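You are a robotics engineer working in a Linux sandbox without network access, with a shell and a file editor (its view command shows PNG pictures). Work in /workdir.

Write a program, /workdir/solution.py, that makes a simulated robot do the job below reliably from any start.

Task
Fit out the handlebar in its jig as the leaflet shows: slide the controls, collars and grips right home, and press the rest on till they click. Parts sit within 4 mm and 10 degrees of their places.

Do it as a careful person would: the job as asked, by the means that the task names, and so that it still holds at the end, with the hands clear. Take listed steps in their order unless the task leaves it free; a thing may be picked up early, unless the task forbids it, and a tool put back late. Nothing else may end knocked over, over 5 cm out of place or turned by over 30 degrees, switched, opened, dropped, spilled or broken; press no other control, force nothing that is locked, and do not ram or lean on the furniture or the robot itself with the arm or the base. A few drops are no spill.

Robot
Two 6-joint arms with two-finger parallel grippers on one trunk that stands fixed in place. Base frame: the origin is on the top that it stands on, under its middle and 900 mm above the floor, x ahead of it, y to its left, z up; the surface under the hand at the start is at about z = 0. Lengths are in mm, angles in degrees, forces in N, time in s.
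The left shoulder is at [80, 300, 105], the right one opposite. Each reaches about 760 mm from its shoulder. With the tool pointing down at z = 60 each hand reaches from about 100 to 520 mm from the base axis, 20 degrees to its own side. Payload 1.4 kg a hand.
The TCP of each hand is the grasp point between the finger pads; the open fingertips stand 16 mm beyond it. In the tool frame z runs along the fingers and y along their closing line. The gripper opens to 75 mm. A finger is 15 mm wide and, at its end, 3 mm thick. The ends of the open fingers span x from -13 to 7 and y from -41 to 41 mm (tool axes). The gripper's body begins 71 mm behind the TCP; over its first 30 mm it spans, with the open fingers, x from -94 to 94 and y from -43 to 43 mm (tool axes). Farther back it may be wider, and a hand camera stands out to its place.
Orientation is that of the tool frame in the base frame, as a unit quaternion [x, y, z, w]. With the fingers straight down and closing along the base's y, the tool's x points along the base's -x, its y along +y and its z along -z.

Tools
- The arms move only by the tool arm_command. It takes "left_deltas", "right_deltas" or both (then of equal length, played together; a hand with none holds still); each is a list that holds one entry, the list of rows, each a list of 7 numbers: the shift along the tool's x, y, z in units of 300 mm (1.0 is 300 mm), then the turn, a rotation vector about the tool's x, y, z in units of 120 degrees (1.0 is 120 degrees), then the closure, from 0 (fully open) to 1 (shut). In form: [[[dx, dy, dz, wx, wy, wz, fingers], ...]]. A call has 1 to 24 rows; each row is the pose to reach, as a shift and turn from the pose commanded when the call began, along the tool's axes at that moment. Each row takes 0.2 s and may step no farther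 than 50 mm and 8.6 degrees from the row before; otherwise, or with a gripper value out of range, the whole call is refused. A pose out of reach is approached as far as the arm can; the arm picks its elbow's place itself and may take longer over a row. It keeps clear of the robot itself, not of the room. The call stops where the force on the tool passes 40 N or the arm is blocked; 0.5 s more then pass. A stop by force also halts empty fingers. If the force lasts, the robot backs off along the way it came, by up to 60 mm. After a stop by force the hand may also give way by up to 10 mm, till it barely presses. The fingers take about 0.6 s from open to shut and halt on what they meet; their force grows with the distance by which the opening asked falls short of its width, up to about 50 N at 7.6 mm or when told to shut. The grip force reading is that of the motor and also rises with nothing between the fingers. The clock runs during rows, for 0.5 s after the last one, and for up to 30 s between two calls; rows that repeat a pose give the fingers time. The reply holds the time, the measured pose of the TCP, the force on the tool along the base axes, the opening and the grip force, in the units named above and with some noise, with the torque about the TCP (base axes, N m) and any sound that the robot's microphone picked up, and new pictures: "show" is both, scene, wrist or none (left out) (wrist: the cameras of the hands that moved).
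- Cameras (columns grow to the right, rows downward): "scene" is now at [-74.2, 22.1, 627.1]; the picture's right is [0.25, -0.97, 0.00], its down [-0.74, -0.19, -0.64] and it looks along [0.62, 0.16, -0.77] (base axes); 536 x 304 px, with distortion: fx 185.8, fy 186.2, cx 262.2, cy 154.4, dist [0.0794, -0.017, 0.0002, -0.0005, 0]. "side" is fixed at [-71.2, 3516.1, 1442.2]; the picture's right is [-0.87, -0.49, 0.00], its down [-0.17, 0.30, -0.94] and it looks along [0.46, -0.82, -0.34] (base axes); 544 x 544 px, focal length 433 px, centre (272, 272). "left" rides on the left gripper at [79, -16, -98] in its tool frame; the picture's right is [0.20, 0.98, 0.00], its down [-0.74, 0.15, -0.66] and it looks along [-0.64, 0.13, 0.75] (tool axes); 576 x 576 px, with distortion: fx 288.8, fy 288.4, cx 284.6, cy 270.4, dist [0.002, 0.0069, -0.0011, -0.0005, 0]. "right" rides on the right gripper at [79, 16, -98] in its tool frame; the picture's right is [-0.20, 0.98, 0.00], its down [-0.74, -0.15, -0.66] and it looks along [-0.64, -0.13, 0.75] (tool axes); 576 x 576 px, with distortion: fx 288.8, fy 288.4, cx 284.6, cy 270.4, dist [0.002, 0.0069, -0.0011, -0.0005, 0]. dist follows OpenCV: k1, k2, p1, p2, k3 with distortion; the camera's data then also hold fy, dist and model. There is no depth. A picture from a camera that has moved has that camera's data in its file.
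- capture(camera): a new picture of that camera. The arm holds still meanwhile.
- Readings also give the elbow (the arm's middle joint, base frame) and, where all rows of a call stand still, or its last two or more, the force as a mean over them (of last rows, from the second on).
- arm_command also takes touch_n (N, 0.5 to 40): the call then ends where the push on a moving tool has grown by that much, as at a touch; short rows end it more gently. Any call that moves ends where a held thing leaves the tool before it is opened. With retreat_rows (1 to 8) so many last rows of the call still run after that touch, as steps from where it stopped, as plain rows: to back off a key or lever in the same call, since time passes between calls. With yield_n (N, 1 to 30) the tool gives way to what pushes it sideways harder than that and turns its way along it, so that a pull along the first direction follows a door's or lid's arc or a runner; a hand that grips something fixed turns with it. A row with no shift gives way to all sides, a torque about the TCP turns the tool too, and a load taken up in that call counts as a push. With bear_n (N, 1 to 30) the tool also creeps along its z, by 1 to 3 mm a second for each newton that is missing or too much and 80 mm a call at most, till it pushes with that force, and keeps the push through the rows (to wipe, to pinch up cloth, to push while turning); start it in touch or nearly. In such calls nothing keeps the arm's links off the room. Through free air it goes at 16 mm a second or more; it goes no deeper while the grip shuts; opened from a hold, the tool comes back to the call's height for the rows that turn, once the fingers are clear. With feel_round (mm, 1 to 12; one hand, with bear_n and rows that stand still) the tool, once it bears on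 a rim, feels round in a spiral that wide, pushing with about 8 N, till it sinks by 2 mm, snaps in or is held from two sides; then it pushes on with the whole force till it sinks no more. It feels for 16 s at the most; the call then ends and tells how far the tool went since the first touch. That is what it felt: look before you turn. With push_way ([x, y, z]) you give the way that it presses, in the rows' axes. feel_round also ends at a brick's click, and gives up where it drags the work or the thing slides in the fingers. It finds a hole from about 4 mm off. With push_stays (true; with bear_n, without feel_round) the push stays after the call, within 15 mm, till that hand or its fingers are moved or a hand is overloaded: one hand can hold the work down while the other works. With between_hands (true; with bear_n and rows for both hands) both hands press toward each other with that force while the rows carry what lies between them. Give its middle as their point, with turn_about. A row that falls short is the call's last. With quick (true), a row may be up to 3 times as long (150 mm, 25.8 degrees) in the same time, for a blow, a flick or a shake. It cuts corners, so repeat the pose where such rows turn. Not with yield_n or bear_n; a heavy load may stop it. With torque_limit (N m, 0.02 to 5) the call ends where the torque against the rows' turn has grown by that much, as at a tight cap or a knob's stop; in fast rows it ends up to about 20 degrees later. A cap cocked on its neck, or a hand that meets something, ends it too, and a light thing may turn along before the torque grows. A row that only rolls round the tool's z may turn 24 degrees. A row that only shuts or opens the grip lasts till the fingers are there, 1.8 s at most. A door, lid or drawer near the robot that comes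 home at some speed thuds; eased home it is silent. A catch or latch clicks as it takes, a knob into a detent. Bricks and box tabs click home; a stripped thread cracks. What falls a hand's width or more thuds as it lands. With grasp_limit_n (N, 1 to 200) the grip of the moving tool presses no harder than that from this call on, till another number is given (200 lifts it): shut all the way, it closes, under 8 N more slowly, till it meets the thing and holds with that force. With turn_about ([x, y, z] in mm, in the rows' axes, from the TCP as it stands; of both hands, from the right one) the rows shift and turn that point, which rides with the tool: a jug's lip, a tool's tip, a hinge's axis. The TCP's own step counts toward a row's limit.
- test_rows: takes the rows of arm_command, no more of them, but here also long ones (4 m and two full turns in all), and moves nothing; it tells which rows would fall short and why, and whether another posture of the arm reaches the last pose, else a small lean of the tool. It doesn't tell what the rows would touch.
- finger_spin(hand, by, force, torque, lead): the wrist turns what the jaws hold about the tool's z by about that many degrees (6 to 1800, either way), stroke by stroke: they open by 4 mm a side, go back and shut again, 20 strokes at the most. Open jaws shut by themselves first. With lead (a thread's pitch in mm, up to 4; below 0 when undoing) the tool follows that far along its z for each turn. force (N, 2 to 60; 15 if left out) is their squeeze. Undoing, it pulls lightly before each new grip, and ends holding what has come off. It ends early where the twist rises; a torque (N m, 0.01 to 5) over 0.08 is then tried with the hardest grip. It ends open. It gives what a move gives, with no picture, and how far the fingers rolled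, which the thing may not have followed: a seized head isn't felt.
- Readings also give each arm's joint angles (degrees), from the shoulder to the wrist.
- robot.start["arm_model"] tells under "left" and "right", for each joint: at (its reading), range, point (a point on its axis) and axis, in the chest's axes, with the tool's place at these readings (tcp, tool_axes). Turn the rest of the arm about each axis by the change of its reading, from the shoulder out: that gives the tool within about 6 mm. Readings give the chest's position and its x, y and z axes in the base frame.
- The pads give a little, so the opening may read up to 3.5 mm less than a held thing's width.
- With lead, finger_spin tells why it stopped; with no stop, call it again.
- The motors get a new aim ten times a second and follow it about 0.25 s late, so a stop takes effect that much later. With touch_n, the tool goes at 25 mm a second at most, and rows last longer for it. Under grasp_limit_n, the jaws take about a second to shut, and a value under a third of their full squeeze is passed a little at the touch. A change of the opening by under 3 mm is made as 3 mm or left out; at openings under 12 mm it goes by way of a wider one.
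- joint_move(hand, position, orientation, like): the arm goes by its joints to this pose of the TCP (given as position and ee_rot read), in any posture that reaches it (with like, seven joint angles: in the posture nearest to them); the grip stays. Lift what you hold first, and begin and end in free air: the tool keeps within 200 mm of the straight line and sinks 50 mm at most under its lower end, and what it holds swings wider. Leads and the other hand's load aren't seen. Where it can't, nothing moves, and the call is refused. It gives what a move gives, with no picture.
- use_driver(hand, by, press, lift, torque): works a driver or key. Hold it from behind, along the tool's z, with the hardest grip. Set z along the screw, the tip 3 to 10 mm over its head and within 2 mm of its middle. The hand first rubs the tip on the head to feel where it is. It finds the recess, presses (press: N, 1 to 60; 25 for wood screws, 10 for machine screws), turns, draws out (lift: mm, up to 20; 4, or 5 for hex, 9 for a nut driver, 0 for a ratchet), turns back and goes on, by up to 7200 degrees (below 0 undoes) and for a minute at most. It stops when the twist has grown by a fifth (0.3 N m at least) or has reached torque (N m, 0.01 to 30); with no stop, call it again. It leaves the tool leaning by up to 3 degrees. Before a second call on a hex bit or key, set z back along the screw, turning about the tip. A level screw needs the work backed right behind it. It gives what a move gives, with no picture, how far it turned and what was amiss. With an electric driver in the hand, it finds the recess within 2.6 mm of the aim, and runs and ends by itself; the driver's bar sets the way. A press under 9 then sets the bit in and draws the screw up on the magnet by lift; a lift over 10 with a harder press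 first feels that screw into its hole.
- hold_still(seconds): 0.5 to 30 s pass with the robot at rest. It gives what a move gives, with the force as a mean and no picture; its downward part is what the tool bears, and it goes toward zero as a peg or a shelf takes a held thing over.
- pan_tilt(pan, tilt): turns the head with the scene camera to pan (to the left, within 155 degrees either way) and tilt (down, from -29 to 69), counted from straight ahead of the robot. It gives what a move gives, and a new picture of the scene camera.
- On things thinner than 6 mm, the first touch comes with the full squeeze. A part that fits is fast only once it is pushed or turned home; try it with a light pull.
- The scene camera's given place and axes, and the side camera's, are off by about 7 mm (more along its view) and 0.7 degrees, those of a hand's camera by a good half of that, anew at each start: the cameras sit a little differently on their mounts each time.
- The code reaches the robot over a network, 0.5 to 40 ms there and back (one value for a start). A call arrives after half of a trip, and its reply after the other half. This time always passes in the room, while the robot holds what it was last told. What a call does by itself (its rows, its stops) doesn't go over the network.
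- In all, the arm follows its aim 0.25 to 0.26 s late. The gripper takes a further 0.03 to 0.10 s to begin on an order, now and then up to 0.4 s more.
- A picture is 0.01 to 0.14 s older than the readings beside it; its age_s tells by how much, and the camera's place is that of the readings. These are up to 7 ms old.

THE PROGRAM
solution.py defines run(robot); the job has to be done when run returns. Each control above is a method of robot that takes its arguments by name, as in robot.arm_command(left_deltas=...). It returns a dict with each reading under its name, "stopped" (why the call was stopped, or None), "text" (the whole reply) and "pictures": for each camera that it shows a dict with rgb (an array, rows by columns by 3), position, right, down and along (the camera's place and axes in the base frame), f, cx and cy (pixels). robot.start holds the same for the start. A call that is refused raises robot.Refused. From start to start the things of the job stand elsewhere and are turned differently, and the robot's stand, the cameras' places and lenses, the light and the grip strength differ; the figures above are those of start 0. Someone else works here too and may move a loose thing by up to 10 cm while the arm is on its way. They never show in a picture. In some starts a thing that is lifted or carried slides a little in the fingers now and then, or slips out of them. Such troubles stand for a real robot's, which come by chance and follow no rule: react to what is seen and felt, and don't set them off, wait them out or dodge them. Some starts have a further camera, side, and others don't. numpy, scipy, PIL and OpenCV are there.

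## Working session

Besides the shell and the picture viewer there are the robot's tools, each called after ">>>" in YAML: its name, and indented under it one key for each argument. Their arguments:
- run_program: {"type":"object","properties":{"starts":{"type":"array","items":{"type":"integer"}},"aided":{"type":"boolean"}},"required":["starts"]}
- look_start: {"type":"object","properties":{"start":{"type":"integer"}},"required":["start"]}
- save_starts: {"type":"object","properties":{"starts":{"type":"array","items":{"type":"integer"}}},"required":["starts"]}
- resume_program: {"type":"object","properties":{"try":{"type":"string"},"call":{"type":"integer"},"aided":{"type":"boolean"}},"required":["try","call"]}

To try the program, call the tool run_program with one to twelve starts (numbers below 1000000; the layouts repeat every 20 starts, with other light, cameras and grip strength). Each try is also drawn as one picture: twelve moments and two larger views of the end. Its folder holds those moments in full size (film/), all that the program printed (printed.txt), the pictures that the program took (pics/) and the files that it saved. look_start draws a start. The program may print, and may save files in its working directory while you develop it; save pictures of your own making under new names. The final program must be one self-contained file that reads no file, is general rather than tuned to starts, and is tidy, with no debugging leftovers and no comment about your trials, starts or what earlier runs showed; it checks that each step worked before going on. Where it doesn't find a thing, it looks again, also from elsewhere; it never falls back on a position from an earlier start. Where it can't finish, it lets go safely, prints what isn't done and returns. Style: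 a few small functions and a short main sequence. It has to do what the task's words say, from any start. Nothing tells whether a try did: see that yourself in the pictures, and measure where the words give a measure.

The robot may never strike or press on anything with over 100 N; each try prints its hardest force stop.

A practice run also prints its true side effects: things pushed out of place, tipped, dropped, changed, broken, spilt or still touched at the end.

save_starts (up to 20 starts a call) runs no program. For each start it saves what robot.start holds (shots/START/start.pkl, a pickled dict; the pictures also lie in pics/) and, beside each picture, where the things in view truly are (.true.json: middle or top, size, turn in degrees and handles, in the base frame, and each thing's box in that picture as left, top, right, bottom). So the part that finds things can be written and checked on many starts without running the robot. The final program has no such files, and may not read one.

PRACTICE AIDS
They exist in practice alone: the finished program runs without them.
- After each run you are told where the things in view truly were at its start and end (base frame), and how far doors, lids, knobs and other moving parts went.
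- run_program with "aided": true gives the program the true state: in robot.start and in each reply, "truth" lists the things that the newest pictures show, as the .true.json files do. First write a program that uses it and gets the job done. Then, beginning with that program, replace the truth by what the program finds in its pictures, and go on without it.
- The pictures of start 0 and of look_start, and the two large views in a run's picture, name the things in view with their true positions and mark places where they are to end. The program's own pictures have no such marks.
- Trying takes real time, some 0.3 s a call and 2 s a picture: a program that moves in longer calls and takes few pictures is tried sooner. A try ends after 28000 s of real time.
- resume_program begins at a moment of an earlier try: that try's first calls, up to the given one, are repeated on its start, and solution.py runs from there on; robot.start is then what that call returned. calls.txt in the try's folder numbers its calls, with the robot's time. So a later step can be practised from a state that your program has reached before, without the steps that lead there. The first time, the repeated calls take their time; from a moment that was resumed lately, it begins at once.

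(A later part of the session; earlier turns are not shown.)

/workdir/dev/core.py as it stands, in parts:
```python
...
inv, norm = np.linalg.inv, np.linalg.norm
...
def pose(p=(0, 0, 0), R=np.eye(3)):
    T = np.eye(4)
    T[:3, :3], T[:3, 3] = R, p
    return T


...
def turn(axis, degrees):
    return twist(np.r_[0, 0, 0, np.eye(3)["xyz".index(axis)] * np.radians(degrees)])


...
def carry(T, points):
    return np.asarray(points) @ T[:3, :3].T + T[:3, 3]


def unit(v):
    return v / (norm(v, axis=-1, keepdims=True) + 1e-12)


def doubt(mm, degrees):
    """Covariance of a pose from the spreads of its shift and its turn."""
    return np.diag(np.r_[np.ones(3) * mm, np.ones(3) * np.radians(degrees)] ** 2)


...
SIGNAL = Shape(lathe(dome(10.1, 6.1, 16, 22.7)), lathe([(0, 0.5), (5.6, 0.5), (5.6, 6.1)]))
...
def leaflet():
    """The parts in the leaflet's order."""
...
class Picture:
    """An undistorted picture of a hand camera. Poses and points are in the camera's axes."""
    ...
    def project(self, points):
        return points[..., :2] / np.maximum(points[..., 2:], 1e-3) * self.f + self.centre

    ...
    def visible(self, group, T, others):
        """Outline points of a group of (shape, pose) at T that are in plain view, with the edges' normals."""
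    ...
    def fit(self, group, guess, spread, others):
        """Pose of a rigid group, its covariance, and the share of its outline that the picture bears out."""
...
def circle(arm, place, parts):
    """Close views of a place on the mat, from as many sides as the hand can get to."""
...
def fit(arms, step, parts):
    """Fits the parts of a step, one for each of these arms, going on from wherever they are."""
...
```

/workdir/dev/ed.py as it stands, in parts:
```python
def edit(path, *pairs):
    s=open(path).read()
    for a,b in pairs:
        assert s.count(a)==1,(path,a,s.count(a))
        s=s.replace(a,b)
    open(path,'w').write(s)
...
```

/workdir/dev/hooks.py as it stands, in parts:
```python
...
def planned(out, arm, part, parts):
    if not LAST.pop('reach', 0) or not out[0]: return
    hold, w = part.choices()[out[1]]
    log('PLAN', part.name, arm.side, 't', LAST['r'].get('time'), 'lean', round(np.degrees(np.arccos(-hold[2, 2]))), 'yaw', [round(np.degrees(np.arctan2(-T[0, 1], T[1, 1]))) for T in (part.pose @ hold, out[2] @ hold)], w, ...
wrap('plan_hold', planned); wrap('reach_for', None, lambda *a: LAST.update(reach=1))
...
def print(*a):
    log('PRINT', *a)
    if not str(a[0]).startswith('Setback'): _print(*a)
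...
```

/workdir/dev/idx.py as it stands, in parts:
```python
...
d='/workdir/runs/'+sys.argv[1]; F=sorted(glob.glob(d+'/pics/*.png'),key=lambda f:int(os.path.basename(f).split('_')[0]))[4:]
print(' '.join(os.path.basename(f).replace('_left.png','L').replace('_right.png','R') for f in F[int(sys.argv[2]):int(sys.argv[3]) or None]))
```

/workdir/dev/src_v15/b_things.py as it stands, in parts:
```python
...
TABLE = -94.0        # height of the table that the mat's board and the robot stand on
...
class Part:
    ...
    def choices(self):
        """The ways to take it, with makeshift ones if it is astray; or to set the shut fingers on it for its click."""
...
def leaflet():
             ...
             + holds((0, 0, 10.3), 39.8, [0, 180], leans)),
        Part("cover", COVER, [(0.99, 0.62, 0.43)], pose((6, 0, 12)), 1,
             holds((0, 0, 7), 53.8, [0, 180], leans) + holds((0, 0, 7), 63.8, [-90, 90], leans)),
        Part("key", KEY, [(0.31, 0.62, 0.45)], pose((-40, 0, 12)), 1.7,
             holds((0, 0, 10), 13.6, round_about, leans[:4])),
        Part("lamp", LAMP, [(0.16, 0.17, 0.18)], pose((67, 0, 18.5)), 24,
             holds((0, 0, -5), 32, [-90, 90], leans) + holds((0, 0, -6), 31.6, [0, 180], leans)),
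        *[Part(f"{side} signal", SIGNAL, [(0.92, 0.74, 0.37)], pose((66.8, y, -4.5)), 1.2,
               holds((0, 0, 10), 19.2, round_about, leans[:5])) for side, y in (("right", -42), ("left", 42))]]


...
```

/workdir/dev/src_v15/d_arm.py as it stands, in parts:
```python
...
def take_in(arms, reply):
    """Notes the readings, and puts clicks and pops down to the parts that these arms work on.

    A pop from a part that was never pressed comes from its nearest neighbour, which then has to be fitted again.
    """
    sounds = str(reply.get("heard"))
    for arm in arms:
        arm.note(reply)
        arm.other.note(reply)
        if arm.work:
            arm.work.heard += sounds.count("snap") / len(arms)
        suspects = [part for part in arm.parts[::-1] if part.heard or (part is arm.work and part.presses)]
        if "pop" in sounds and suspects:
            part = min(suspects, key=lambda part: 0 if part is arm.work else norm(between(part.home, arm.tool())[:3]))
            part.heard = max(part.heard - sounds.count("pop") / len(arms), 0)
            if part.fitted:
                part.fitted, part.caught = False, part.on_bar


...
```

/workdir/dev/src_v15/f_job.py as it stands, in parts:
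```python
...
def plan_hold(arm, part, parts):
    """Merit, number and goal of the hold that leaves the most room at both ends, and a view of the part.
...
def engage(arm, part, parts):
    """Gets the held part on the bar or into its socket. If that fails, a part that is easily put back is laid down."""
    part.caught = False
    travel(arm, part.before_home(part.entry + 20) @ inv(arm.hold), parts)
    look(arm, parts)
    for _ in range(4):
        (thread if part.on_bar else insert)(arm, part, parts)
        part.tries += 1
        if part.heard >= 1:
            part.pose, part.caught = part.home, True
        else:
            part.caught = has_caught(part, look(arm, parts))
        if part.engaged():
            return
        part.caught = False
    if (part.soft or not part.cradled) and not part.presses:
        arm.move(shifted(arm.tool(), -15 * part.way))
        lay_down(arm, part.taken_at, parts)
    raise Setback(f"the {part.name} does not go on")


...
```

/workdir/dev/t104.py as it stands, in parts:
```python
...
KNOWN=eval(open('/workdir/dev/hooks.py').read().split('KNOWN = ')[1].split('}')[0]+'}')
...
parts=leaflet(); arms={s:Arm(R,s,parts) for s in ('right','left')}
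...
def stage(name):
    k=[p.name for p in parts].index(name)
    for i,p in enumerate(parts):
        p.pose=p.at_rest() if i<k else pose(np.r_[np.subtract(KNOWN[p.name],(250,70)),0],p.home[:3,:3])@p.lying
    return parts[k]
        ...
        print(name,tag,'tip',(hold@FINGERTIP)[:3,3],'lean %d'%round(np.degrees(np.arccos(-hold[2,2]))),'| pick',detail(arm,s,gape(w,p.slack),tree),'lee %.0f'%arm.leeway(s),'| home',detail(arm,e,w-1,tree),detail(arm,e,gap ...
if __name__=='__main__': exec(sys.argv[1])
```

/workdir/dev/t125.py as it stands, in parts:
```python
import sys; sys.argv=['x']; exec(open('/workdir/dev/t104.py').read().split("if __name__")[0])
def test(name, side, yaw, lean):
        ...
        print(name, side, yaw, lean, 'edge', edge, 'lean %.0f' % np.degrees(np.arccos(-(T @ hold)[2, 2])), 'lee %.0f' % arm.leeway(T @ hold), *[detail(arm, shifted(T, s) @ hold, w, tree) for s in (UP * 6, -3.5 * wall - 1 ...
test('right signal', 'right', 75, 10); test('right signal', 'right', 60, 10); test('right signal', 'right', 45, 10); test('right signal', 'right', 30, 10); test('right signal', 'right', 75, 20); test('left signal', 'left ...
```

```bash
cd /workdir; for s in 1026 1028; do echo -n "$s: "; ls runs/045_start$s/pics/*.png | xargs -n1 basename | sort -n | tail -44 | head -32 | sed 's/_left.png/L/;s/_right.png/R/' | tr '\n' ' '; echo; cat runs/045_start$s/printed.txt; done; cat src/e_looking.py | sed -n 1,130p
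```

```text
1026: 540L 542L 544L 546L 551L 563L 566R 568R 571R 573R 575R 578R 580R 582R 584R 586R 594R 596R 598R 603R 616R 620L 627R 629R 631R 633R 636L 638L 640L 642L 646R 649R 
Setback: the hand was stopped.
Setback: the left signal is not where it was.
All parts are fitted.
1028: 597R 599R 601R 604R 606R 608R 610R 612R 615R 621R 630R 634L 637L 644R 646R 648R 650R 653L 655L 657L 659L 662R 664R 666R 668R 670R 673R 675R 678R 680R 682R 684R 
Setback: the left signal is not where it was.
All parts are fitted.


# ---------------------------------------------------------------- looking

FIELD = np.dstack(np.mgrid[-110:170:4, -440:440:4])      # where things are looked for


def scenery(parts, but=None):
    return [(JIG, np.eye(4))] + [(part.shape, part.pose) for part in parts if part.pose is not None and part is not but]


def obstacles(parts, but):
    """The points of everything but one part. The cradles matter only to a part that has fallen among them."""
    points = [carry(T, shape.skin) for shape, T in scenery(parts, but)]
    if but and but.fallen:
        points += [part.cradle() for part in parts if part.cradled and part.found_at is not None]
    return cKDTree(np.concatenate(points))


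class View(Picture):
    """A new picture of an arm's camera, with the camera's pose in the world."""

    def __init__(self, arm):
        super().__init__(play({arm: [arm.aim]}, wait=1, show="wrist")["pictures"][arm.side])
        self.camera = arm.tool() @ arm.mount
        self.hand = [(shape, inv(arm.mount) @ T) for shape, T in hand(arm.opening)]

    def blockers(self, things):
        return self.hand + [(shape, inv(self.camera) @ T) for shape, T in things]

    def shown(self, shape, T, things):
        """How much of the outline of a shape at T is in plain view."""
        return len(self.visible([(shape, np.eye(4))], inv(self.camera) @ T, self.blockers(things))[0])

    def measure(self, shape, guess, spread, things):
        """The pose of a shape near the guess, and how well the picture bears it out."""
        T, _, quality = self.fit([(shape, np.eye(4))], inv(self.camera) @ guess, spread, self.blockers(things))
        return self.camera @ T, quality


def coverage(views, maps, points, yaws):
    """For each yaw and each place of the field, the mean of the views' maps (value, weight) at the points."""
    votes = np.zeros((len(yaws), *FIELD.shape[:2], 2), np.float32)
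    for point in points:
        level, plane = np.dstack([FIELD, np.full(FIELD.shape[:2], point[2])]), 0
        for view, values in zip(views, maps):
            seen = carry(inv(view.camera), level).astype(np.float32)
            weight = (seen[..., 2:] > 30) / (1 + (seen[..., 2:] / 300) ** 4) / len(points)
            plane = plane + weight * cv2.remap(values, view.project(seen).astype(np.float32), None, cv2.INTER_LINEAR)
        for layer, yaw in zip(votes, yaws):
            layer += np.roll(plane, -np.int32(np.round(carry(turn("z", yaw), point)[:2] / 4)), (0, 1))
    return votes[..., 0] / (votes[..., 1] + 0.3)


def scores(views, dots, width, lyings, yaws, things):
    """For each lying, yaw and place of the field, how well a thing's dots fall on their colours."""
    masks, score = [view.uncovered(view.blockers(things)) for view in views], 1
    for points, colour in dots:
        maps = [np.dstack([view.likeness(colour, width) * mask, mask]) for view, mask in zip(views, masks)]
        score = score * np.array([coverage(views, maps, carry(lying, points), yaws) for lying in lyings])
    return score ** (1 / len(dots))


def spot(views, dots, width, lying, yaws, things, count):
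    """The best scores of a thing in one lying, with their poses; the first yaw is the likeliest."""
    apart, found = abs((yaws[:, None] - yaws + 180) % 360 - 180), []
    score = scores(views, dots, width, [lying], yaws, things)[0] * (1 - apart[0] / 600)[:, None, None]
    for _ in range(count):
        k, i, j = np.unravel_index(score.argmax(), score.shape)
        found.append((score[k, i, j], pose((*FIELD[i, j], 0)) @ turn("z", yaws[k]) @ lying))
        score[apart[k] <= 30, max(i - 4, 0):i + 5, max(j - 4, 0):j + 5] = 0
    return found


def find_jig(arm, view):
    """Moves the world's origin to the jig, if the picture shows it."""
    yaws = np.array(sorted(range(-40, 41, 4), key=abs))
    fits = [view.measure(JIG, T, doubt(10, 3), []) for _, T in spot([view], JIG_COLOURS, 301, np.eye(4), yaws, [], 4)]
    T, quality = max(fits, key=lambda fit: fit[1])
    if quality > 0.55 and view.shown(JIG, T, []) > 300:
        origin = pose((*T[:2, 3], 0)) @ turn("z", heading(T))
        arm.base, arm.located = inv(origin) @ arm.base, True


def surroundings(part, parts):
    return scenery(parts, part) + [(BACKDROP, np.eye(4))] * int(part.grey)


def blend(guess, fits):
    """The mean pose and quality of the fits to several views; the good ones count most."""
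    poses, qualities = [between(guess, T) for T, _ in fits], np.array([quality for _, quality in fits])
    return guess @ twist(np.average(poses, 0, qualities ** 4 + 1e-6)), np.average(qualities, 0, qualities ** 4 + 1e-6)


def find(part, views, parts, turned):
    """Looks for the part on the mat, by its colours and then by its outline. Returns whether it is there."""
    things, best, part.pose = surroundings(part, parts), 0, None
    yaws = heading(part.home) + turned + np.array(sorted(range(-90, 91, 15), key=abs))
    width, others = 2 * max(int(np.ptp(part.shape.skins[0], axis=0).min()), 8) + 5, obstacles(parts, part)
    for score, guess in spot(views, part.dots(), width, part.lying, yaws, things, 40):
        if score < max(0.12, 1.1 * best):
            break
        if others.query(carry(guess, part.middle))[0] < 6:
            continue
        nearest = sorted(views, key=lambda view: -view.shown(part.shape, guess, things))[:3]
        T, quality = blend(guess, [view.measure(part.shape, guess, part.unsure(5, 10), things) for view in nearest])
        merit = score * quality ** 2 * (0.3 if part.on_bar and guess[1, 3] * part.way[1] > 60 else 1)
        if quality > 0.5 and merit > best:
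            part.pose, best = T, merit
    return part.pose is not None


def likeliest(part, views, region, parts):
    """For each way that a fallen part may lie, the pose in this region of the field that its colours favour."""
    lyings, yaws, found = part.tumbles(), range(0, 360, 15 if part.shape is BRAKE else 30), []
    maps = scores(views, part.dots(), 61, lyings, yaws, surroundings(part, parts)) * region
    maps *= np.linspace(1, 0.7, len(maps))[:, None, None, None]
    for (lying, yaw), score in zip(product(lyings, yaws), maps.reshape(-1, region.size)):
        found.append((score.max(), pose((*FIELD.reshape(-1, 2)[score.argmax()], 0)) @ turn("z", yaw) @ lying))
    return sorted(found, key=lambda guess: -guess[0])


def find_fallen(part, views, place, parts):
    """Whether the part is near this place, however it lies; it is looked for by ever fewer and finer fits."""
    def judged(guess, views, spread):
        fits = [view.measure(part.shape, guess, spread, things) for view in views]
        merit = np.mean([(fit[1] - 0.4) * view.shown(part.shape, fit[0], things) for view, fit in zip(views, fits)])
        T, quality = blend(guess, fits)
        return merit * (1 + (T * part.home)[:3, :3].sum() / 20), T, quality
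    things, guesses = surroundings(part, parts), likeliest(part, views, norm(FIELD - place, axis=2) < 70, parts)
```

```bash
cd /workdir; python dev/mo.py /tmp/ls.png 0.8 3 045_start1026:616 045_start1026:620 045_start1026:646 045_start1028:634 045_start1028:637 045_start1028:664; sed -n 130,190p src/e_looking.py
```

```text
    things, guesses = surroundings(part, parts), likeliest(part, views, norm(FIELD - place, axis=2) < 70, parts)
    views = sorted(views, key=lambda view: -view.shown(part.shape, guesses[0][1], things))
    for keep, count, mm, degrees in ((500, 1, 4, 12), (60, 3, 3, 8), (15, 3, 2, 4), (4, 5, 1.5, 2)):
        poses = [guess[1] @ turn("z", flip) for guess in guesses[:keep] for flip in (0, 180)[:1 + (keep < 20)]]
        guesses = sorted((judged(T, views[:count], doubt(mm, degrees)) for T in poses), key=FIRST, reverse=True)
    merit, T, quality = guesses[0]
    if found := merit > 10 and quality > 0.5:
        part.settle(T)
    return found


def see_jig(arm, view, parts):
    """Corrects the arm's flaws by the view, if it shows enough of the jig and the parts that are fitted."""
    fixed = scenery([part for part in parts if part.fitted])
    loose = view.blockers(scenery([part for part in parts if not part.fitted])[1:])
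    if len(view.visible(fixed, inv(view.camera), loose)[0]) > 120:
        arm.learn(view, fixed, loose)
    view.camera = arm.tool() @ arm.mount


def see_held(arm, view, parts):
    """Corrects the hold on the part in the hand, which may have slid down. A small part's size tells no distance."""
    def measured(mm, degrees, way, more):
        spread = doubt(mm, degrees * part.spins / (4 if part.round else 1)) + more * np.outer(way, way)
        vague = spread + 30 * part.round * np.outer(ray, ray)
        T, quality = view.measure(rubber(arm.opening) if part.soft else part.shape, guess, vague, scenery(parts, part))
        return guess @ twist(spread @ inv(vague) @ between(guess, T)), quality
    part, guess = arm.held, arm.tool() @ arm.hold
    ray = np.r_[unit(carry(inv(guess), view.camera[:3, 3]) - part.middle), 0, 0, 0]
    near, far = measured(1.2, 1.5, ray, -1.2), measured(3.5, 7, np.r_[guess[2, :3], 0, 0, 0], 40)
    between_fingers = carry(inv(arm.tool()) @ far[0], part.shape.skin)[:, 2].min() < FINGERTIP[2, 3] + 2
    T, quality = far if between_fingers and far[1] > near[1] + 0.2 else near
    if arm.opening < arm.width - 8 or (part.soft and quality < 0.3):
        arm.held = None
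        part.forget(fallen=True)
        raise Setback(f"the {part.name} slipped out of the fingers")
    part.pose = T if quality > 0.45 else guess
    arm.hold = inv(arm.tool()) @ part.pose


def look(arm, parts):
    """Takes a view and learns from it where the hand and the part in it are."""
    view = View(arm)
    if arm.held:
        arm.held.pose = arm.tool() @ arm.hold
    see_jig(arm, view, parts)
    if arm.held:
        see_held(arm, view, parts)
    return view


def see_part(arm, part, spread, parts):
    """Takes a view and measures a part that is not in the hand. Returns False if the view shows that it is gone."""
    view, others = look(arm, parts), scenery(parts, part)
    T, quality = view.measure(part.shape, part.levelled(), spread, others)
    if quality > 0.45:
        part.pose = T
    return quality > 0.45 or view.shown(part.shape, part.levelled(), others) < 20
```

View /tmp/ls.png

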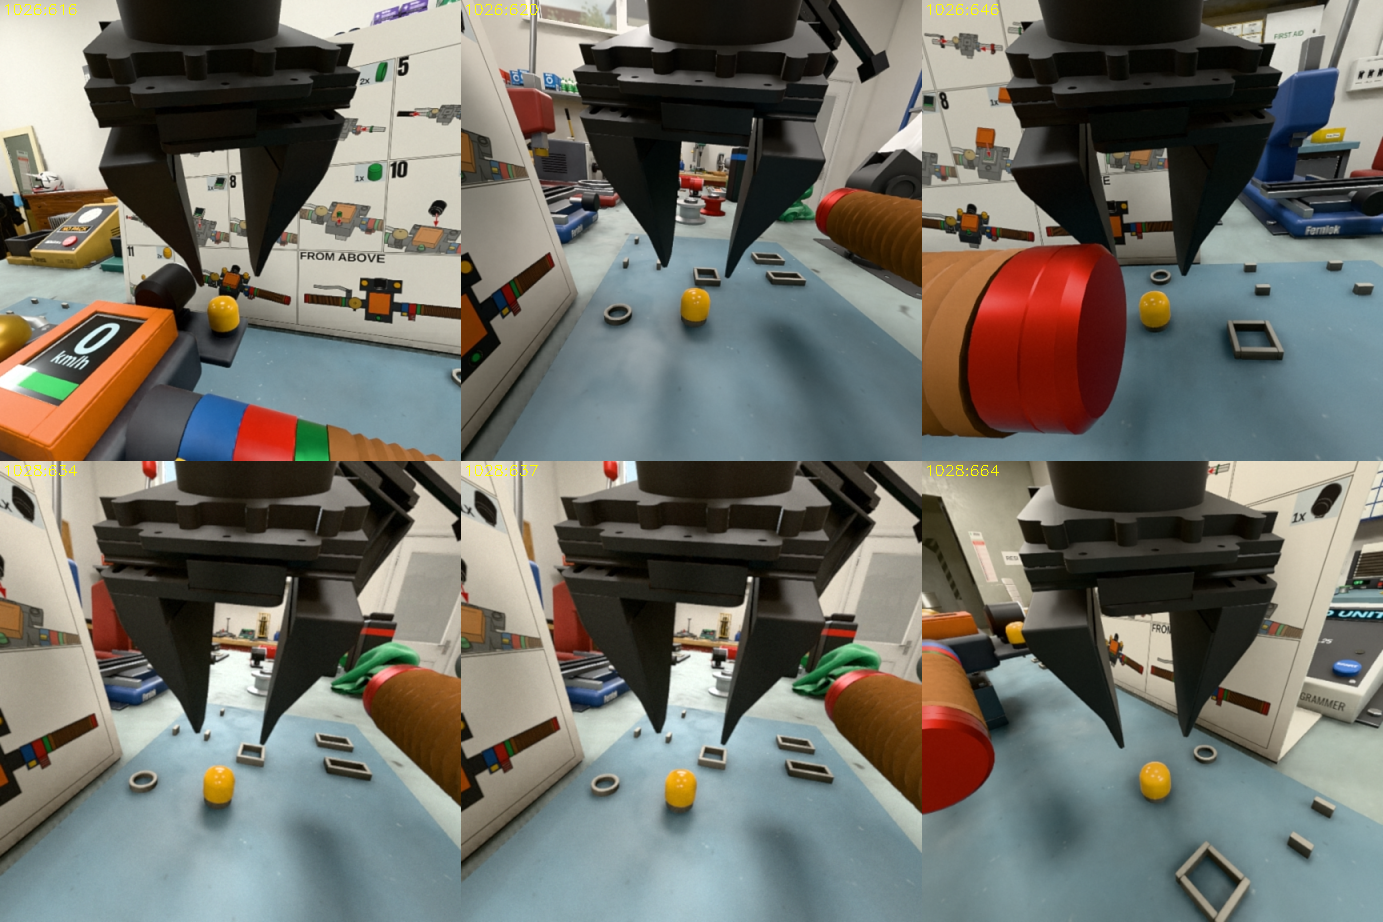

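```bash
cd /workdir; cat src/c_picture.py; cat runs/045_start1028/pics/637_left.json | head -c 700; ls runs/045_start1028/pics/63[0-9]*
```

```text
# ---------------------------------------------------------------- pictures

class Picture:
    """An undistorted picture of a hand camera. Poses and points are in the camera's axes."""

    def __init__(self, shot):
        self.f = np.array([shot["f"], shot.get("fy", shot["f"])])
        self.centre = np.array([shot["cx"], shot["cy"]]) - 0.5
        self.size = shot["rgb"].shape[1::-1]
        K = np.array([[self.f[0], 0, self.centre[0]], [0, self.f[1], self.centre[1]], [0, 0, 1]])
        maps = cv2.initUndistortRectifyMap(K, np.array(shot.get("dist", np.zeros(5))), None, K, self.size, cv2.CV_32FC1)
        self.rgb = cv2.remap(shot["rgb"], *maps, cv2.INTER_CUBIC, borderMode=cv2.BORDER_REPLICATE)
        tone = cv2.GaussianBlur(np.sqrt(self.rgb.astype(np.float32) + 10), (0, 0), 0.7)
        self.gx, self.gy = cv2.Scharr(tone, -1, 1, 0) / 32, cv2.Scharr(tone, -1, 0, 1) / 32
        xx, yy, xy = (self.gx ** 2).sum(2), (self.gy ** 2).sum(2), (self.gx * self.gy).sum(2)
        grain = np.dstack([xx - yy, 2 * xy]) / (xx + yy + 0.1)[..., None]
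        self.grain = {blur: cv2.GaussianBlur(grain, (0, 0), blur) for blur in (4, 2, 1)}

    def project(self, points):
        return points[..., :2] / np.maximum(points[..., 2:], 1e-3) * self.f + self.centre

    def likeness(self, colour, width):
        """How like the colour each pixel is, in patches up to this width. The brightest grey is taken for white."""
        rgb, colour = cv2.GaussianBlur(self.rgb.astype(np.float32), (0, 0), 1) + 8, np.float32(colour)
        rgb /= rgb[rgb.min(2) >= np.percentile(rgb.min(2), 85)].mean(0)
        value = rgb.max(2)
        tint = ((rgb / value[..., None] - colour / colour.max()) ** 2).sum(2)
        like = np.exp(-tint / 0.07 - np.log(value / colour.max()) ** 2 / 0.3)
        return cv2.morphologyEx(like, cv2.MORPH_TOPHAT, np.ones((width, width)))

    def uncovered(self, blockers):
        """1 for each pixel that shows none of the blockers, else 0."""
        mask = np.ones(self.size[::-1], np.float32)
        for shape, T in blockers:
            quads = carry(T, shape.quads[shape.facing(inv(T)[:3, 3])])
            for quad in np.int32(self.project(quads[(quads[..., 2] > 5).all(1)]).round()):
                cv2.fillConvexPoly(mask, quad, 0)
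        return mask

    def visible(self, group, T, others):
        """Outline points of a group of (shape, pose) at T that are in plain view, with the edges' normals."""
        placed, found = [(shape, T @ at) for shape, at in group], []
        for shape, at in placed:
            points, ways = shape.outline(inv(at)[:3, 3], 3.5 / self.f[0])
            found.append(np.c_[carry(at, points), ways @ at[:3, :3].T])
        found = np.concatenate(found)
        pixels = self.project(found[:, :3])
        found = found[(found[:, 2] > 30) & ((pixels > 5) & (pixels < np.subtract(self.size, 6))).all(1)]
        points, ways = np.hsplit(found[~hidden(found[:, :3], placed + others)], 2)
        along = unit(ways[:, :2] * points[:, 2:] - points[:, :2] * ways[:, 2:])
        return carry(inv(T), points), np.c_[-along[:, 1], along[:, 0]]

    def slopes(self, points, normals, T):
        """How many pixels each point moves along its normal as T shifts and turns."""
        seen = carry(T, points)
        slope = normals * self.f / seen[:, 2:]
        slope = np.c_[slope, -(slope * seen[:, :2]).sum(1) / seen[:, 2]] @ T[:3, :3]
        return np.c_[slope, np.cross(points, slope)]

    def search(self, points, normals, T, spread):
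        """The pose within the spread round T at which most points fall on edges of their own direction."""
        keep, root = slice(None, None, 1 + len(points) // 200), np.linalg.cholesky(spread)
        points, (a, b), J = points[keep], normals[keep].T, self.slopes(points, normals, T)[keep] @ root
        moves = np.concatenate([np.tile(np.eye(3)[:, None], (1, len(points), 1)), np.cross(np.eye(3)[:, None], points)])
        moves, best = root.T @ (moves @ T[:3, :3].T).reshape(6, -1), np.zeros((1, 6))
        for blur, jitter, share in ((4, 30, 1.1), (4, 4, 0.5), (2, 2, 0.5), (2, 1, 0.5), (1, 0.7, 0.5), (1, 0.4, 0.5)):
            steps = np.linalg.cholesky(inv(np.eye(6) / share ** 2 + J.T @ J / len(J) / jitter ** 2))
            tries = np.r_[best, best[RANDOM.integers(len(best), size=1000)] + RANDOM.normal(size=(1000, 6)) @ steps.T]
            pixels = self.project(np.float32(carry(T, points) + (tries @ moves).reshape(len(tries), -1, 3)))
            grain = cv2.remap(self.grain[blur], np.float32(pixels), None, cv2.INTER_LINEAR)
            score = (grain[..., 0] * (a * a - b * b) + grain[..., 1] * 2 * a * b).mean(1) - 0.003 * (tries ** 2).sum(1)
            best = tries[np.argsort(-score)[:60]]
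        return T @ twist(root @ best[0])

    def nearest_edges(self, pixels, normals, reach):
        """How far along each normal the likeliest edge lies, and its strength."""
        steps = np.arange(-np.ceil(reach) - 1, np.ceil(reach) + 1.5)
        places = (pixels[:, None] + steps[:, None] * normals[:, None]).astype(np.float32)
        gx, gy = (cv2.remap(g, places, None, cv2.INTER_LINEAR) for g in (self.gx, self.gy))
        a, b = normals.T[..., None, None]
        strength = np.maximum(norm(gx * a + gy * b, axis=2) - norm(gx * b - gy * a, axis=2), 0)
        before, here, after = strength[:, :-2], strength[:, 1:-1], strength[:, 2:]
        offset = steps[1:-1] + np.clip((before - after) / np.minimum(2 * (before - 2 * here + after), -1e-9), -1, 1)
        merit = ((here >= before) & (here > after)) * np.sqrt(here) * np.exp(-(offset / reach) ** 2)
        best = np.arange(len(pixels)), merit.argmax(1)
        return offset[best], here[best] * (merit[best] > 0)

    def fit(self, group, guess, spread, others):
        """Pose of a rigid group, its covariance, and the share of its outline that the picture bears out."""
        T, prior = guess, inv(spread)
        for stage, reach in enumerate((None, 4, 3, 2, 2, 1.5, 1.5)):
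            if stage in (0, 1, 4):
                shown = self.visible(group, T, others)
                if len(shown[0]) >= 12:
                    points, normals = shown
                elif stage == 0:
                    return guess, spread, 0.0
            if reach is None:
                T = self.search(points, normals, T, spread)
                continue
            pixels = self.project(carry(T, points))
            offset, strength = self.nearest_edges(pixels, normals, reach)
            for _ in range(3):
                miss = offset + ((pixels - self.project(carry(T, points))) * normals).sum(1)
                J = self.slopes(points, normals, T)
                weight = np.minimum(strength / 0.3, 1) / (1 + (3 * miss / reach) ** 2) / 2
                information = prior + J.T @ (J * weight[:, None])
                T = T @ twist(np.linalg.solve(information, J.T @ (weight * miss) + prior @ between(T, guess)))
        return T, inv(information), np.mean((abs(miss) < 1) & (strength > 0.1))
{"position": [328.1, -15.4, 123.5], "right": [0.9843, 0.1404, -0.1064], "down": [0.1472, -0.323, 0.9349], "along": [0.0969, -0.9359, -0.3386], "f": 288.8, "cx": 284.6, "cy": 270.4, "fy": 288.4, "dist": [0.002, 0.0069, -0.0011, -0.0005, 0], "model": "radial", "age_s": 0.116}runs/045_start1028/pics/630_right.json
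runs/045_start1028/pics/630_right.png
runs/045_start1028/pics/634_left.json
runs/045_start1028/pics/634_left.png
runs/045_start1028/pics/637_left.json
runs/045_start1028/pics/637_left.png
```

```bash
cd /workdir; grep -h -A7 "PLAN left signal left" runs/0[34]*/log.txt | cut -c1-190 | head -50
```

```text
[643] PLAN left signal left t 1384.7 lean 25 yaw [-150, -90] 19.2 merit 1.12 
[646] seen left signal q 77 rel [  17.6 -256.   -76.6   -0.1   -0.    -0. ] tcp [-4.8  3.8 59.5] f [ 0.9 -0.6  1.2] op 31.1 true-est [ 1.6  2.  -0.5] yaw -90.0 tilt 0
[648] seen left signal q 88 rel [  18.4 -255.7  -76.7   -0.1    0.    -0. ] tcp [-5.4  2.  62.2] f [ 1.  -1.3 -0.4] op 31.1 true-est [ 0.8  1.7 -0.4] yaw -90.0 tilt 0
[650] seen left signal q 90 rel [  19.2 -255.8  -76.7   -0.1    0.    -0. ] tcp [-5.1  1.8 63. ] f [ 1.1 -3.   2.1] op 31.1 true-est [ 0.   1.8 -0.4] yaw -90.0 tilt 0
[653] seen left signal q 80 rel [  19.7 -256.4  -76.6   -0.     0.    -0. ] tcp [-3.   7.7 19.4] f [-0.7  0.7 -0.2] op 31.1 true-est [-0.5  2.4 -0.5] yaw -90.0 tilt 0
[655] seen left signal q 82 rel [  20.2 -255.7  -77.1   -0.1    0.     0. ] tcp [-0.4  4.4 26.9] f [-0.5  0.3  0. ] op 31.1 true-est [-1.   1.6 -0. ] yaw -90.0 tilt 0
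[657] seen left signal q 82 rel [  20.  -255.7  -77.    -0.    -0.     0. ] tcp [-1.1  5.4 24.8] f [-0.5  0.2 -0.3] op 31.1 true-est [-0.8  1.7 -0.1] yaw -90.0 tilt 0
[660] held left signal q 86 86 rel [  20.8 -255.7  -44.7   -0.1   -0.2   -0.1] tcp [-0.1  5.6 24.7] f [-4.2  4.4 -2.2] op 18.9 true-est [-1.6  1.7 -0.4] yaw -90.0 tilt 0
--
[571] PLAN left signal left t 1235.2 lean 25 yaw [-150, -90] 19.2 merit 1.12 
[574] seen left signal q 59 rel [  20.8 -254.3  -76.7   -0.1   -0.    -0. ] tcp [-2.6 11.4 57.3] f [-0.5  2.2  0.5] op 31.1 true-est [-1.6  0.2 -0.4] yaw -90.0 tilt 0
[576] seen left signal q 69 rel [  21.8 -254.2  -76.5   -0.1    0.     0. ] tcp [ 0.6  7.1 57.9] f [-0.1  0.  -1. ] op 31.1 true-est [-2.6  0.2 -0.6] yaw -90.0 tilt 0
[579] seen left signal q 76 rel [  21.1 -254.8  -76.9    0.    -0.     0. ] tcp [ 0.1  7.2 23.5] f [ 1.   1.9 -0.5] op 31.1 true-est [-1.9  0.8 -0.2] yaw -90.0 tilt 0
[582] held left signal q 86 86 rel [  23.  -254.3  -43.9   -0.1   -0.1   -0. ] tcp [ 0.1  7.3 23.3] f [-3.3  5.4 -1.3] op 19.0 true-est [-2.8  0.3  0.8] yaw -90.0 tilt 0
[584] held left signal q j67 74 73 rel [-3.2 -1.9 26.4  0.2  0.4 -0.3] tcp [ 0.2  7.3 23.3] f [ 1.8 -0.2 -0.2] op 19.0 true-est [ 0.3  0.9 -0.5] yaw -90.0 tilt 1
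[584] >> insert
[586] held left signal q j70 76 68 rel [ 2.8  4.8 16.3  9.3 -0.5 -0.1] tcp [ 0.4  7.4 23.2] f [-1.9  2.2 -1.5] op 19.0 true-est [0.5 1.  0.1] yaw -89.0 tilt 9
--
[549] PLAN left signal left t 1181.6 lean 30 yaw [-75, -75] 19.2 merit 0.96 
[552] seen left signal q 66 rel [  71.  -257.8  -76.4   -0.    -0.     0. ] tcp [-5.8  9.2 57.4] f [ 2.5 -2.7  1.2] op 31.2 true-est [ 0.2  3.7 -0.7] yaw -90.0 tilt 0
[556] seen left signal q 71 rel [  71.3 -255.9  -77.1   -0.1    0.     0. ] tcp [-4.5  4.3 26.7] f [-1.3  0.9 -0.5] op 31.2 true-est [-0.2  1.9 -0. ] yaw -90.0 tilt 0
[558] seen left signal q 62 rel [  73.3 -254.2  -76.8   -0.1   -0.     0. ] tcp [-4.8  3.7 22.8] f [ 2.3 -2.5  0.8] op 31.2 true-est [-2.1  0.2 -0.3] yaw -90.0 tilt 0
[560] seen left signal q 68 rel [  72.5 -254.4  -76.6   -0.    -0.1   -0. ] tcp [-1.9  6.9 21.9] f [ 0.6 -1.  -0.2] op 31.2 true-est [-1.2  0.4 -0.5] yaw -90.0 tilt 0
[563] held left signal q 71 77 rel [  73.6 -254.4  -44.9   -0.1   -0.    -0.2] tcp [-2.1  7.4 21.8] f [-4.2  4.1 -1.8] op 18.2 true-est [-1.4  0.4 -0.2] yaw -90.0 tilt 1
[565] held left signal q j60 j60 75 78 rel [-2.4  0.7 25.1  0.5  0.2  0.2] tcp [-1.8  7.5 21.8] f [ 2.9 -1.2  1.2] op 18.2 true-est [ 0.5  0.4 -0.1] yaw -89.0 tilt 0
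[565] >> insert
--
[579] PLAN left signal left t 1271.0 lean 25 yaw [-75, -105] 19.2 merit 1.13 
[582] seen left signal q 63 rel [  16.3 -256.   -76.4   -0.1   -0.     0. ] tcp [ 4.3  6.3 46.9] f [ 1.3 -1.3  1.6] op 31.0 true-est [ 2.9  3.  -0.7] yaw -90.0 tilt 0
[584] seen left signal q 63 rel [  16.1 -255.7  -76.6   -0.     0.     0. ] tcp [ 1.7  4.6 56.6] f [-2.3  3.3 -2. ] op 31.0 true-est [ 3.1  2.7 -0.5] yaw -90.0 tilt 0
[586] seen left signal q 53 rel [  15.8 -255.6  -76.3   -0.1   -0.    -0. ] tcp [ 1.   5.7 22.7] f [ 0.9 -1.   0.4] op 31.0 true-est [ 3.4  2.5 -0.8] yaw -90.0 tilt 0
[588] seen left signal q 75 rel [  16.8 -256.1  -76.9    0.     0.     0. ] tcp [ 0.1  7.3 21.4] f [ 0.9 -1.  -0.5] op 31.0 true-est [ 2.4  3.1 -0.2] yaw -90.0 tilt 0
[590] seen left signal q 62 rel [  16.6 -256.8  -76.6   -0.1    0.    -0. ] tcp [ 2.6  4.8 29.3] f [ 1.5 -3.3  0.4] op 31.0 true-est [ 2.6  3.8 -0.4] yaw -90.0 tilt 0
[590] SETBACK in reach_for the hand does not get to the left signal
[590] SETBACK in pick the hand does not get to the left signal
--
[593] PLAN left signal left t 1309.2 lean 25 yaw [-90, -90] 19.2 merit 1.12 
[595] seen left signal q 64 rel [  16.1 -256.8  -76.6   -0.1   -0.    -0. ] tcp [ 2.8 10.  51.2] f [ 3.7 -4.3  0.8] op 31.0 true-est [ 3.1  3.7 -0.5] yaw -90.0 tilt 0
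[597] seen left signal q 73 rel [  16.3 -256.   -76.7   -0.1   -0.    -0. ] tcp [ 2.7  8.6 50. ] f [ 0.8 -1.   0.5] op 31.0 true-est [ 2.9  2.9 -0.3] yaw -90.0 tilt 0
[599] seen left signal q 71 rel [  16.8 -257.   -76.6   -0.1    0.    -0. ] tcp [ 0.4  9.5 51.5] f [ 0.  -0.9 -1. ] op 31.0 true-est [ 2.4  4.  -0.5] yaw -90.0 tilt 0
[603] seen left signal q 73 rel [  16.  -256.4  -77.3   -0.    -0.     0. ] tcp [-0.4  7.  23.1] f [ 1.1 -0.6 -0.5] op 31.0 true-est [3.2 3.4 0.2] yaw -90.0 tilt 0
[606] held left signal q 71 70 rel [  17.7 -257.   -44.1   -0.3   -0.4   -0.2] tcp [ 0.1  6.9 22.6] f [ 0.   1.1 -0.4] op 18.9 true-est [ 2.5  2.9 -1. ] yaw -90.0 tilt 1
[608] held left signal q j65 78 40 rel [-3.   0.2 27.3  0.5 -0.2  0.5] tcp [ 0.3  6.9 22.7] f [ 1.4 -1.1  0.9] op 18.9 true-est [ 0.2  1.9 -0.4] yaw -90.0 tilt 0
[608] >> insert
--
[540] PLAN left signal left t 1159.2 lean 25 yaw [-90, -105] 19.2 merit 0.86 
[542] seen left signal q 61 rel [  19.8 -253.7  -76.6   -0.    -0.     0. ] tcp [-1.6  5.5 57.9] f [ 0.9 -0.3  1.2] op 31.1 true-est [-0.6 -0.3 -0.5] yaw -90.0 tilt 0
[546] seen left signal q 54 rel [  21.3 -253.6  -76.5   -0.    -0.    -0. ] tcp [-1.9  6.4 22.8] f [ 2.7 -2.6  1. ] op 31.1 true-est [-2.1 -0.4 -0.6] yaw -90.0 tilt 0
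[548] seen left signal q 56 rel [  21.6 -253.5  -76.9   -0.    -0.    -0. ] tcp [ 2.2  5.1 28.9] f [ 0.4 -0.1 -0.3] op 31.1 true-est [-2.4 -0.5 -0.2] yaw -90.0 tilt 0
[550] seen left signal q 48 rel [  21.  -253.3  -76.5   -0.1    0.    -0. ] tcp [ 0.9  7.6 21.9] f [ 1.8 -2.8  0.4] op 31.1 true-est [-1.8 -0.8 -0.6] yaw -90.0 tilt 0
```

```bash
cd /workdir; export OMP_NUM_THREADS=1 OPENBLAS_NUM_THREADS=1; cat > dev/t127.py <<'E'
import json,glob,sys
exec(open('/workdir/dev/core.py').read()); np.set_printoptions(precision=2,suppress=True,linewidth=200)
sig=leaflet()[-1]; ims=[]
def load(r,n):
    f=glob.glob(f'/workdir/runs/045_start{r}/pics/{n}_*.png')[0]; d=json.load(open(f[:-3]+'json')); d['rgb']=cv2.imread(f)[...,::-1].copy()
    return Picture(d), pose(d['position'],Rotation.from_matrix(np.c_[d['right'],d['down'],d['along']]).as_matrix())
for r,n in ((1026,620),(1028,634),(1028,637),(1026,646),(1028,664)):
    P,C=load(r,n); hsv=cv2.cvtColor(P.rgb,cv2.COLOR_RGB2HSV); m=np.uint8((abs(hsv[...,0]-21.)<6)&(hsv[...,1]>170)&(hsv[...,2]>120))
    m=cv2.morphologyEx(m,cv2.MORPH_OPEN,np.ones((5,5))); k,lab,st,ce=cv2.connectedComponentsWithStats(m); i=1+np.argmin(norm(ce[1:]-(285,180),axis=1))
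    def at(px,dist): 
        ray=unit(np.r_[(px-P.centre)/P.f,1]); return inv(C)@pose(carry(C,ray*dist)-(0,0,14))
    dist=P.f[0]*20.2/st[i,2]/unit(np.r_[(ce[i]-P.centre)/P.f,1])[2]
    G=[(SIGNAL,np.eye(4))]
    T,_,q=P.fit(G,at(ce[i],dist),doubt(6,np.array([2,2,.02])),[])
    out=[]
    for dz in (-6,-3,0,3,6):
        T0=T@pose((0,0,dz)); out.append([P.fit(G,T0,doubt((7,7,1),np.array([.7,.7,.1])),[])[2] for _ in range(3)])
    empt=[P.fit(G,at(ce[i]+d,dist),doubt((7,7,1),np.array([.7,.7,.1])),[])[2] for d in ((95,0),(-95,10),(0,-80),(70,-70),(-70,-70))]
    print(r,n,'free q %.2f'%q,'dist',norm(T[:3,3]).round(1),'z',(C@T)[2,3].round(1),'| dz',np.array(out).mean(1),'min',np.min(out).round(2),'| empty',np.array(empt))
    pts,_=P.visible(G,T,[]); x0,y0=np.int32(ce[i])-40; im=cv2.resize(P.rgb[y0:y0+80,x0:x0+80,::-1],None,fx=4,fy=4,interpolation=cv2.INTER_CUBIC)
    for u,v in (P.project(carry(T,pts))-(x0,y0)+0.5)*4: cv2.circle(im,(int(u),int(v)),1,(255,0,255),-1)
    ims.append(im[::-1,::-1])
cv2.imwrite('/tmp/sig.png',np.hstack(ims))
E
python dev/t127.py
```

```text
1026 620 free q 0.74 dist 181.9 z 16.7 | dz [0.51 0.54 0.62 0.7  0.6 ] min 0.51 | empty [0.42 0.16 0.09 0.14 0.05]
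1028 634 free q 0.62 dist 173.3 z 4.7 | dz [0.53 0.66 0.73 0.81 0.65] min 0.53 | empty [0.3  0.12 0.33 0.03 0.09]
1028 637 free q 0.80 dist 173.7 z 5.7 | dz [0.56 0.69 0.9  0.86 0.67] min 0.53 | empty [0.27 0.05 0.3  0.09 0.09]
1026 646 free q 1.00 dist 173.9 z 0.8 | dz [0.71 0.79 1.   0.93 0.65] min 0.61 | empty [0.46 0.13 0.24 0.28 0.12]
1028 664 free q 0.95 dist 174.0 z 9.4 | dz [0.71 0.76 0.95 0.76 0.77] min 0.71 | empty [0.1  0.49 0.09 0.03 0.43]
```

View /tmp/sig.png

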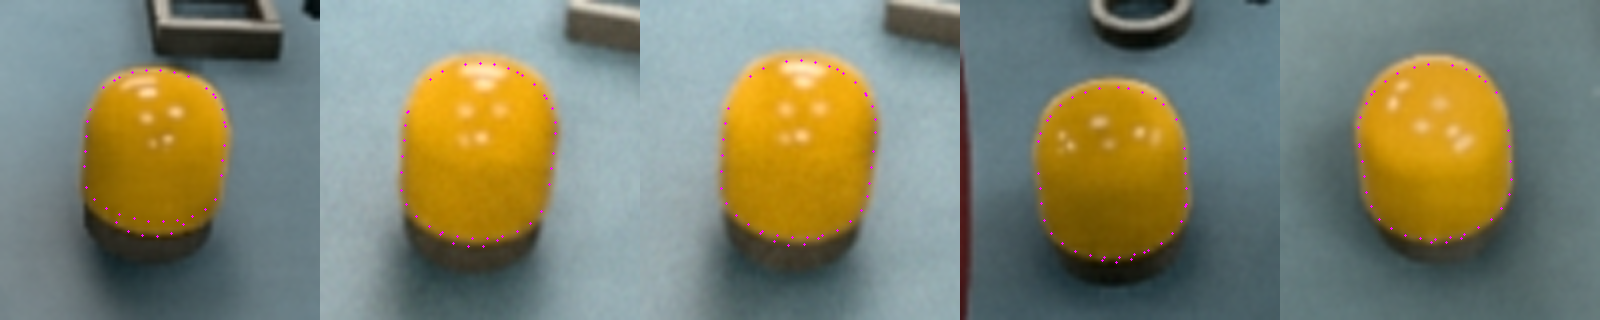

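```bash
cd /workdir; export OMP_NUM_THREADS=1 OPENBLAS_NUM_THREADS=1; cat > /tmp/e16.py <<'E'
exec(open('/workdir/dev/ed.py').read())
edit('/workdir/src/d_arm.py',
("""                part.fitted, part.caught = False, part.on_bar
""","""                part.fitted, part.caught, part.presses = False, part.on_bar, part.presses + 1
"""))
edit('/workdir/src/f_job.py',
('''    """Gets the held part on the bar or into its socket. If that fails, a part that is easily put back is laid down."""
''','''    """Gets the held part on the bar or into its socket. If that fails, a part that is easily put back is laid down.

    A click on the way in doesn't count while a neighbour is loose, as it may be that neighbour's.
    """
'''),
("""        part.tries += 1
        if part.heard >= 1:
""","""        part.tries += 1
        if any(other.presses and not other.fitted for other in parts if other is not part):
            part.heard = 0
        if part.heard >= 1:
"""))
edit('/workdir/src/b_things.py',
("round_about, leans[:5])) for side","round_about, leans[1:5])) for side"))
E
python /tmp/e16.py; diff -r src dev/src_v15; ./mk.sh full
cat > dev/t128.py <<'E'
import sys; sys.argv=['x']; exec(open('/workdir/dev/t104.py').read().split("if __name__")[0])
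import collections
rng=np.random.default_rng(0); C=collections.Counter()
for k in range(10):
    for a in arms.values():
        a.base=pose((-250+rng.normal()*5,-70+rng.normal()*5,TABLE))@turn('z',rng.normal()); a.flaws[6:12]=np.radians(rng.normal(size=6)*1.6)
    part=stage('right signal'); part.due=True
    if k%2: part.pose=parts[-1].pose.copy(); parts[-1].pose=pose(np.r_[np.subtract(KNOWN['right signal'],(250,70)),0])@part.lying
    part.found_at=part.pose
    m,rank,_=plan_hold(arms['right'],part,parts); h=part.choices()[rank][0]; T=part.home@h
    print(k,'merit %.2f'%m,'lean',round(np.degrees(np.arccos(-h[2,2]))),'yaw',round(np.degrees(np.arctan2(-T[0,1],T[1,1]))))
E
timeout 250 python dev/t128.py
```

```text
diff -r src/b_things.py dev/src_v15/b_things.py
262c262
<                holds((0, 0, 10), 19.2, round_about, leans[1:5])) for side, y in (("right", -42), ("left", 42))]]
---
>                holds((0, 0, 10), 19.2, round_about, leans[:5])) for side, y in (("right", -42), ("left", 42))]]
diff -r src/d_arm.py dev/src_v15/d_arm.py
236c236
<                 part.fitted, part.caught, part.presses = False, part.on_bar, part.presses + 1
---
>                 part.fitted, part.caught = False, part.on_bar
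diff -r src/f_job.py dev/src_v15/f_job.py
310,313c310
<     """Gets the held part on the bar or into its socket. If that fails, a part that is easily put back is laid down.
< 
<     A click on the way in doesn't count while a neighbour is loose, as it may be that neighbour's.
<     """
---
>     """Gets the held part on the bar or into its socket. If that fails, a part that is easily put back is laid down."""
320,321d316
<         if any(other.presses and not other.fitted for other in parts if other is not part):
<             part.heard = 0
0 merit 1.37 lean 15 yaw 105
1 merit 0.91 lean 30 yaw 75
2 merit 1.37 lean 15 yaw 105
3 merit 0.91 lean 30 yaw 75
4 merit 1.37 lean 15 yaw 105
5 merit 0.91 lean 30 yaw 75
6 merit 1.37 lean 15 yaw 105
7 merit 0.91 lean 30 yaw 75
8 merit 1.37 lean 15 yaw 105
9 merit 0.91 lean 30 yaw 75
```

```bash
cd /workdir; export OMP_NUM_THREADS=1 OPENBLAS_NUM_THREADS=1; python - <<'E'
s=open('/workdir/dev/t125.py').read().split("test('right signal', 'right', 75, 10)")[0]
exec(s)
for yaw,lean in ((105,15),(90,15),(105,20),(90,20),(90,25),(75,25),(75,30)): test('right signal','right',yaw,lean)
E
sed -i 's/leans\[1:5\])) for side/leans[2:5])) for side/' src/b_things.py; ./mk.sh full; timeout 250 python dev/t128.py | head -4
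```

```text
right signal right 105 15 edge [-0.4  1.4] lean 5 lee 4 [  9.8   7.7  61.6 109.2] [  8.1   7.   54.5 103.5] [  7.6   3.2  55.4 103.9]
right signal right 105 15 edge [ 0.4 -1.4] lean 25 lee 15 [15.3 15.4 72.6 85.3] [ 7.7  7.7 65.3 79.1] [ 9.2  9.7 67.  81.3]
right signal right 90 15 edge [0.  1.4] lean 5 lee 4 [10.  10.  62.  99.6] [ 8.3  8.7 55.  92.5] [ 5.6  5.5 55.9 93.9]
right signal right 90 15 edge [-0.  -1.4] lean 25 lee 16 [15.2 15.4 69.6 67.3] [ 7.7  7.7 62.3 60.7] [ 9.4  9.8 63.8 62. ]
right signal right 105 20 edge [-0.4  1.4] lean 10 lee 9 [ 10.9   9.6  64.7 103.3] [ 8.   8.6 58.2 97.7] [ 8.6  5.8 58.5 98. ]
right signal right 105 20 edge [ 0.4 -1.4] lean 30 lee 16 [14.8 14.8 69.3 78.9] [ 7.2  7.1 62.1 72.9] [ 9.2  9.4 63.8 75.2]
right signal right 90 20 edge [0.  1.4] lean 10 lee 11 [12.4 12.4 65.6 91.9] [ 8.3  8.7 59.2 84.8] [ 8.   8.  59.5 86.2]
right signal right 90 20 edge [-0.  -1.4] lean 30 lee 18 [14.8 14.8 66.  58.3] [ 7.1  7.1 58.8 51.9] [ 9.3  9.4 60.  53.2]
right signal right 90 25 edge [0.  1.4] lean 15 lee 13 [14.3 14.2 68.1 83.6] [ 8.2  8.6 62.1 76.7] [ 9.4  9.8 61.9 78. ]
right signal right 90 25 edge [-0.  -1.4] lean 35 lee 19 [14.3 14.3 61.8 49.3] [ 6.6  6.6 54.6 43.2] [ 8.9  8.9 55.9 44.4]
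right signal right 75 25 edge [0.4 1.4] lean 15 lee 13 [11.5 15.6 64.5 77.1] [ 7.9  8.5 58.6 69.6] [ 7.5  9.8 58.3 71.2]
right signal right 75 25 edge [-0.4 -1.4] lean 35 lee 20 [14.4 14.3 60.2 37.9] [ 6.5  6.6 52.8 30.6] [ 9.   8.9 54.2 31.9]
right signal right 75 30 edge [0.4 1.4] lean 20 lee 15 [13.1 15.5 64.8 67.6] [ 7.9  8.4 59.5 60. ] [ 9.3  9.6 58.7 61.7]
right signal right 75 30 edge [-0.4 -1.4] lean 40 lee 22 [13.9 13.7 55.5 26.9] [ 6.   6.1 48.1 19.7] [ 8.5  8.3 49.4 20.9]
0 merit 1.33 lean 20 yaw 15
1 merit 0.91 lean 30 yaw 75
2 merit 1.33 lean 20 yaw 15
3 merit 0.91 lean 30 yaw 75
```

```bash
cd /workdir; export OMP_NUM_THREADS=1 OPENBLAS_NUM_THREADS=1; sed -i 's/leans\[2:5\])) for side/leans[1:5])) for side/' src/b_things.py; ./mk.sh full; timeout 280 python dev/sim.py full 0 2>&1 | cut -c1-140 | tail -24
./mk.sh; awk 'length>120' solution.py | wc -l; grep -n "open(\|pickle\|truth\|imwrite" solution.py; diff solution.py dev/solution_v15_clean.py | grep -c '^[<>]'; cp solution.py dev/solution_v16_clean.py; cp -r src dev/src_v16
```

```text
t41 n24 PLAN light switch right t None lean 23 yaw [90, 90] 39.8 merit 0.04 
t91 n51 PLAN bell left t None lean 15 yaw [-90, -90] 37.2 merit 0.55 
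t137 n78 PLAN throttle right t None lean 38 yaw [90, 90] 51.4 merit 0.66 
t211 n122 PLAN brake lever left t None lean 36 yaw [-90, -90] 58.8 merit 0.00 
t256 n148 PLAN right collar right t None lean 20 yaw [90, 90] 31.4 merit 0.44 
t298 n173 PLAN left collar left t None lean 30 yaw [-90, -90] 31.4 merit 0.06 
t338 n198 PLAN right grip right t None lean 20 yaw [90, 90] 32.6 merit 0.56 
t381 n222 PLAN left grip left t None lean 20 yaw [-90, -90] 32.6 merit 0.56 
t419 n245 PLAN right end cap right t None lean 18 yaw [90, 90] 31.4 merit 1.50 
t445 n259 PLAN left end cap left t None lean 13 yaw [-90, -90] 31.4 merit 1.18 
t509 n296 PLAN display left t None lean 25 yaw [-90, -90] 49.6 merit 1.12 
t561 n323 PLAN cover right t None lean 20 yaw [0, 0] 53.8 merit 0.70 
t611 n349 PLAN key right t None lean 25 yaw [15, 15] 13.6 merit 0.57 
t670 n378 PLAN lamp left t None lean 20 yaw [-90, -90] 32 merit 0.50 
t722 n405 PLAN right signal right t None lean 15 yaw [105, 105] 19.2 merit 1.37 
t780 n434 PLAN left signal left t None lean 30 yaw [-75, -75] 19.2 merit 0.79 
All parts are fitted.
Traceback (most recent call last):
  File "/workdir/dev/sim.py", line 34, in <module>
    t0=time.time(); experiment(R); print('sim s',ROWS[0]*0.2,'calls',N[0],'cpu',time.time()-t0)
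                    ~~~~~~~~~~^^^
  File "<string>", line 3, in experiment
AttributeError: type object 'R' has no attribute 'capture'
0
11
```

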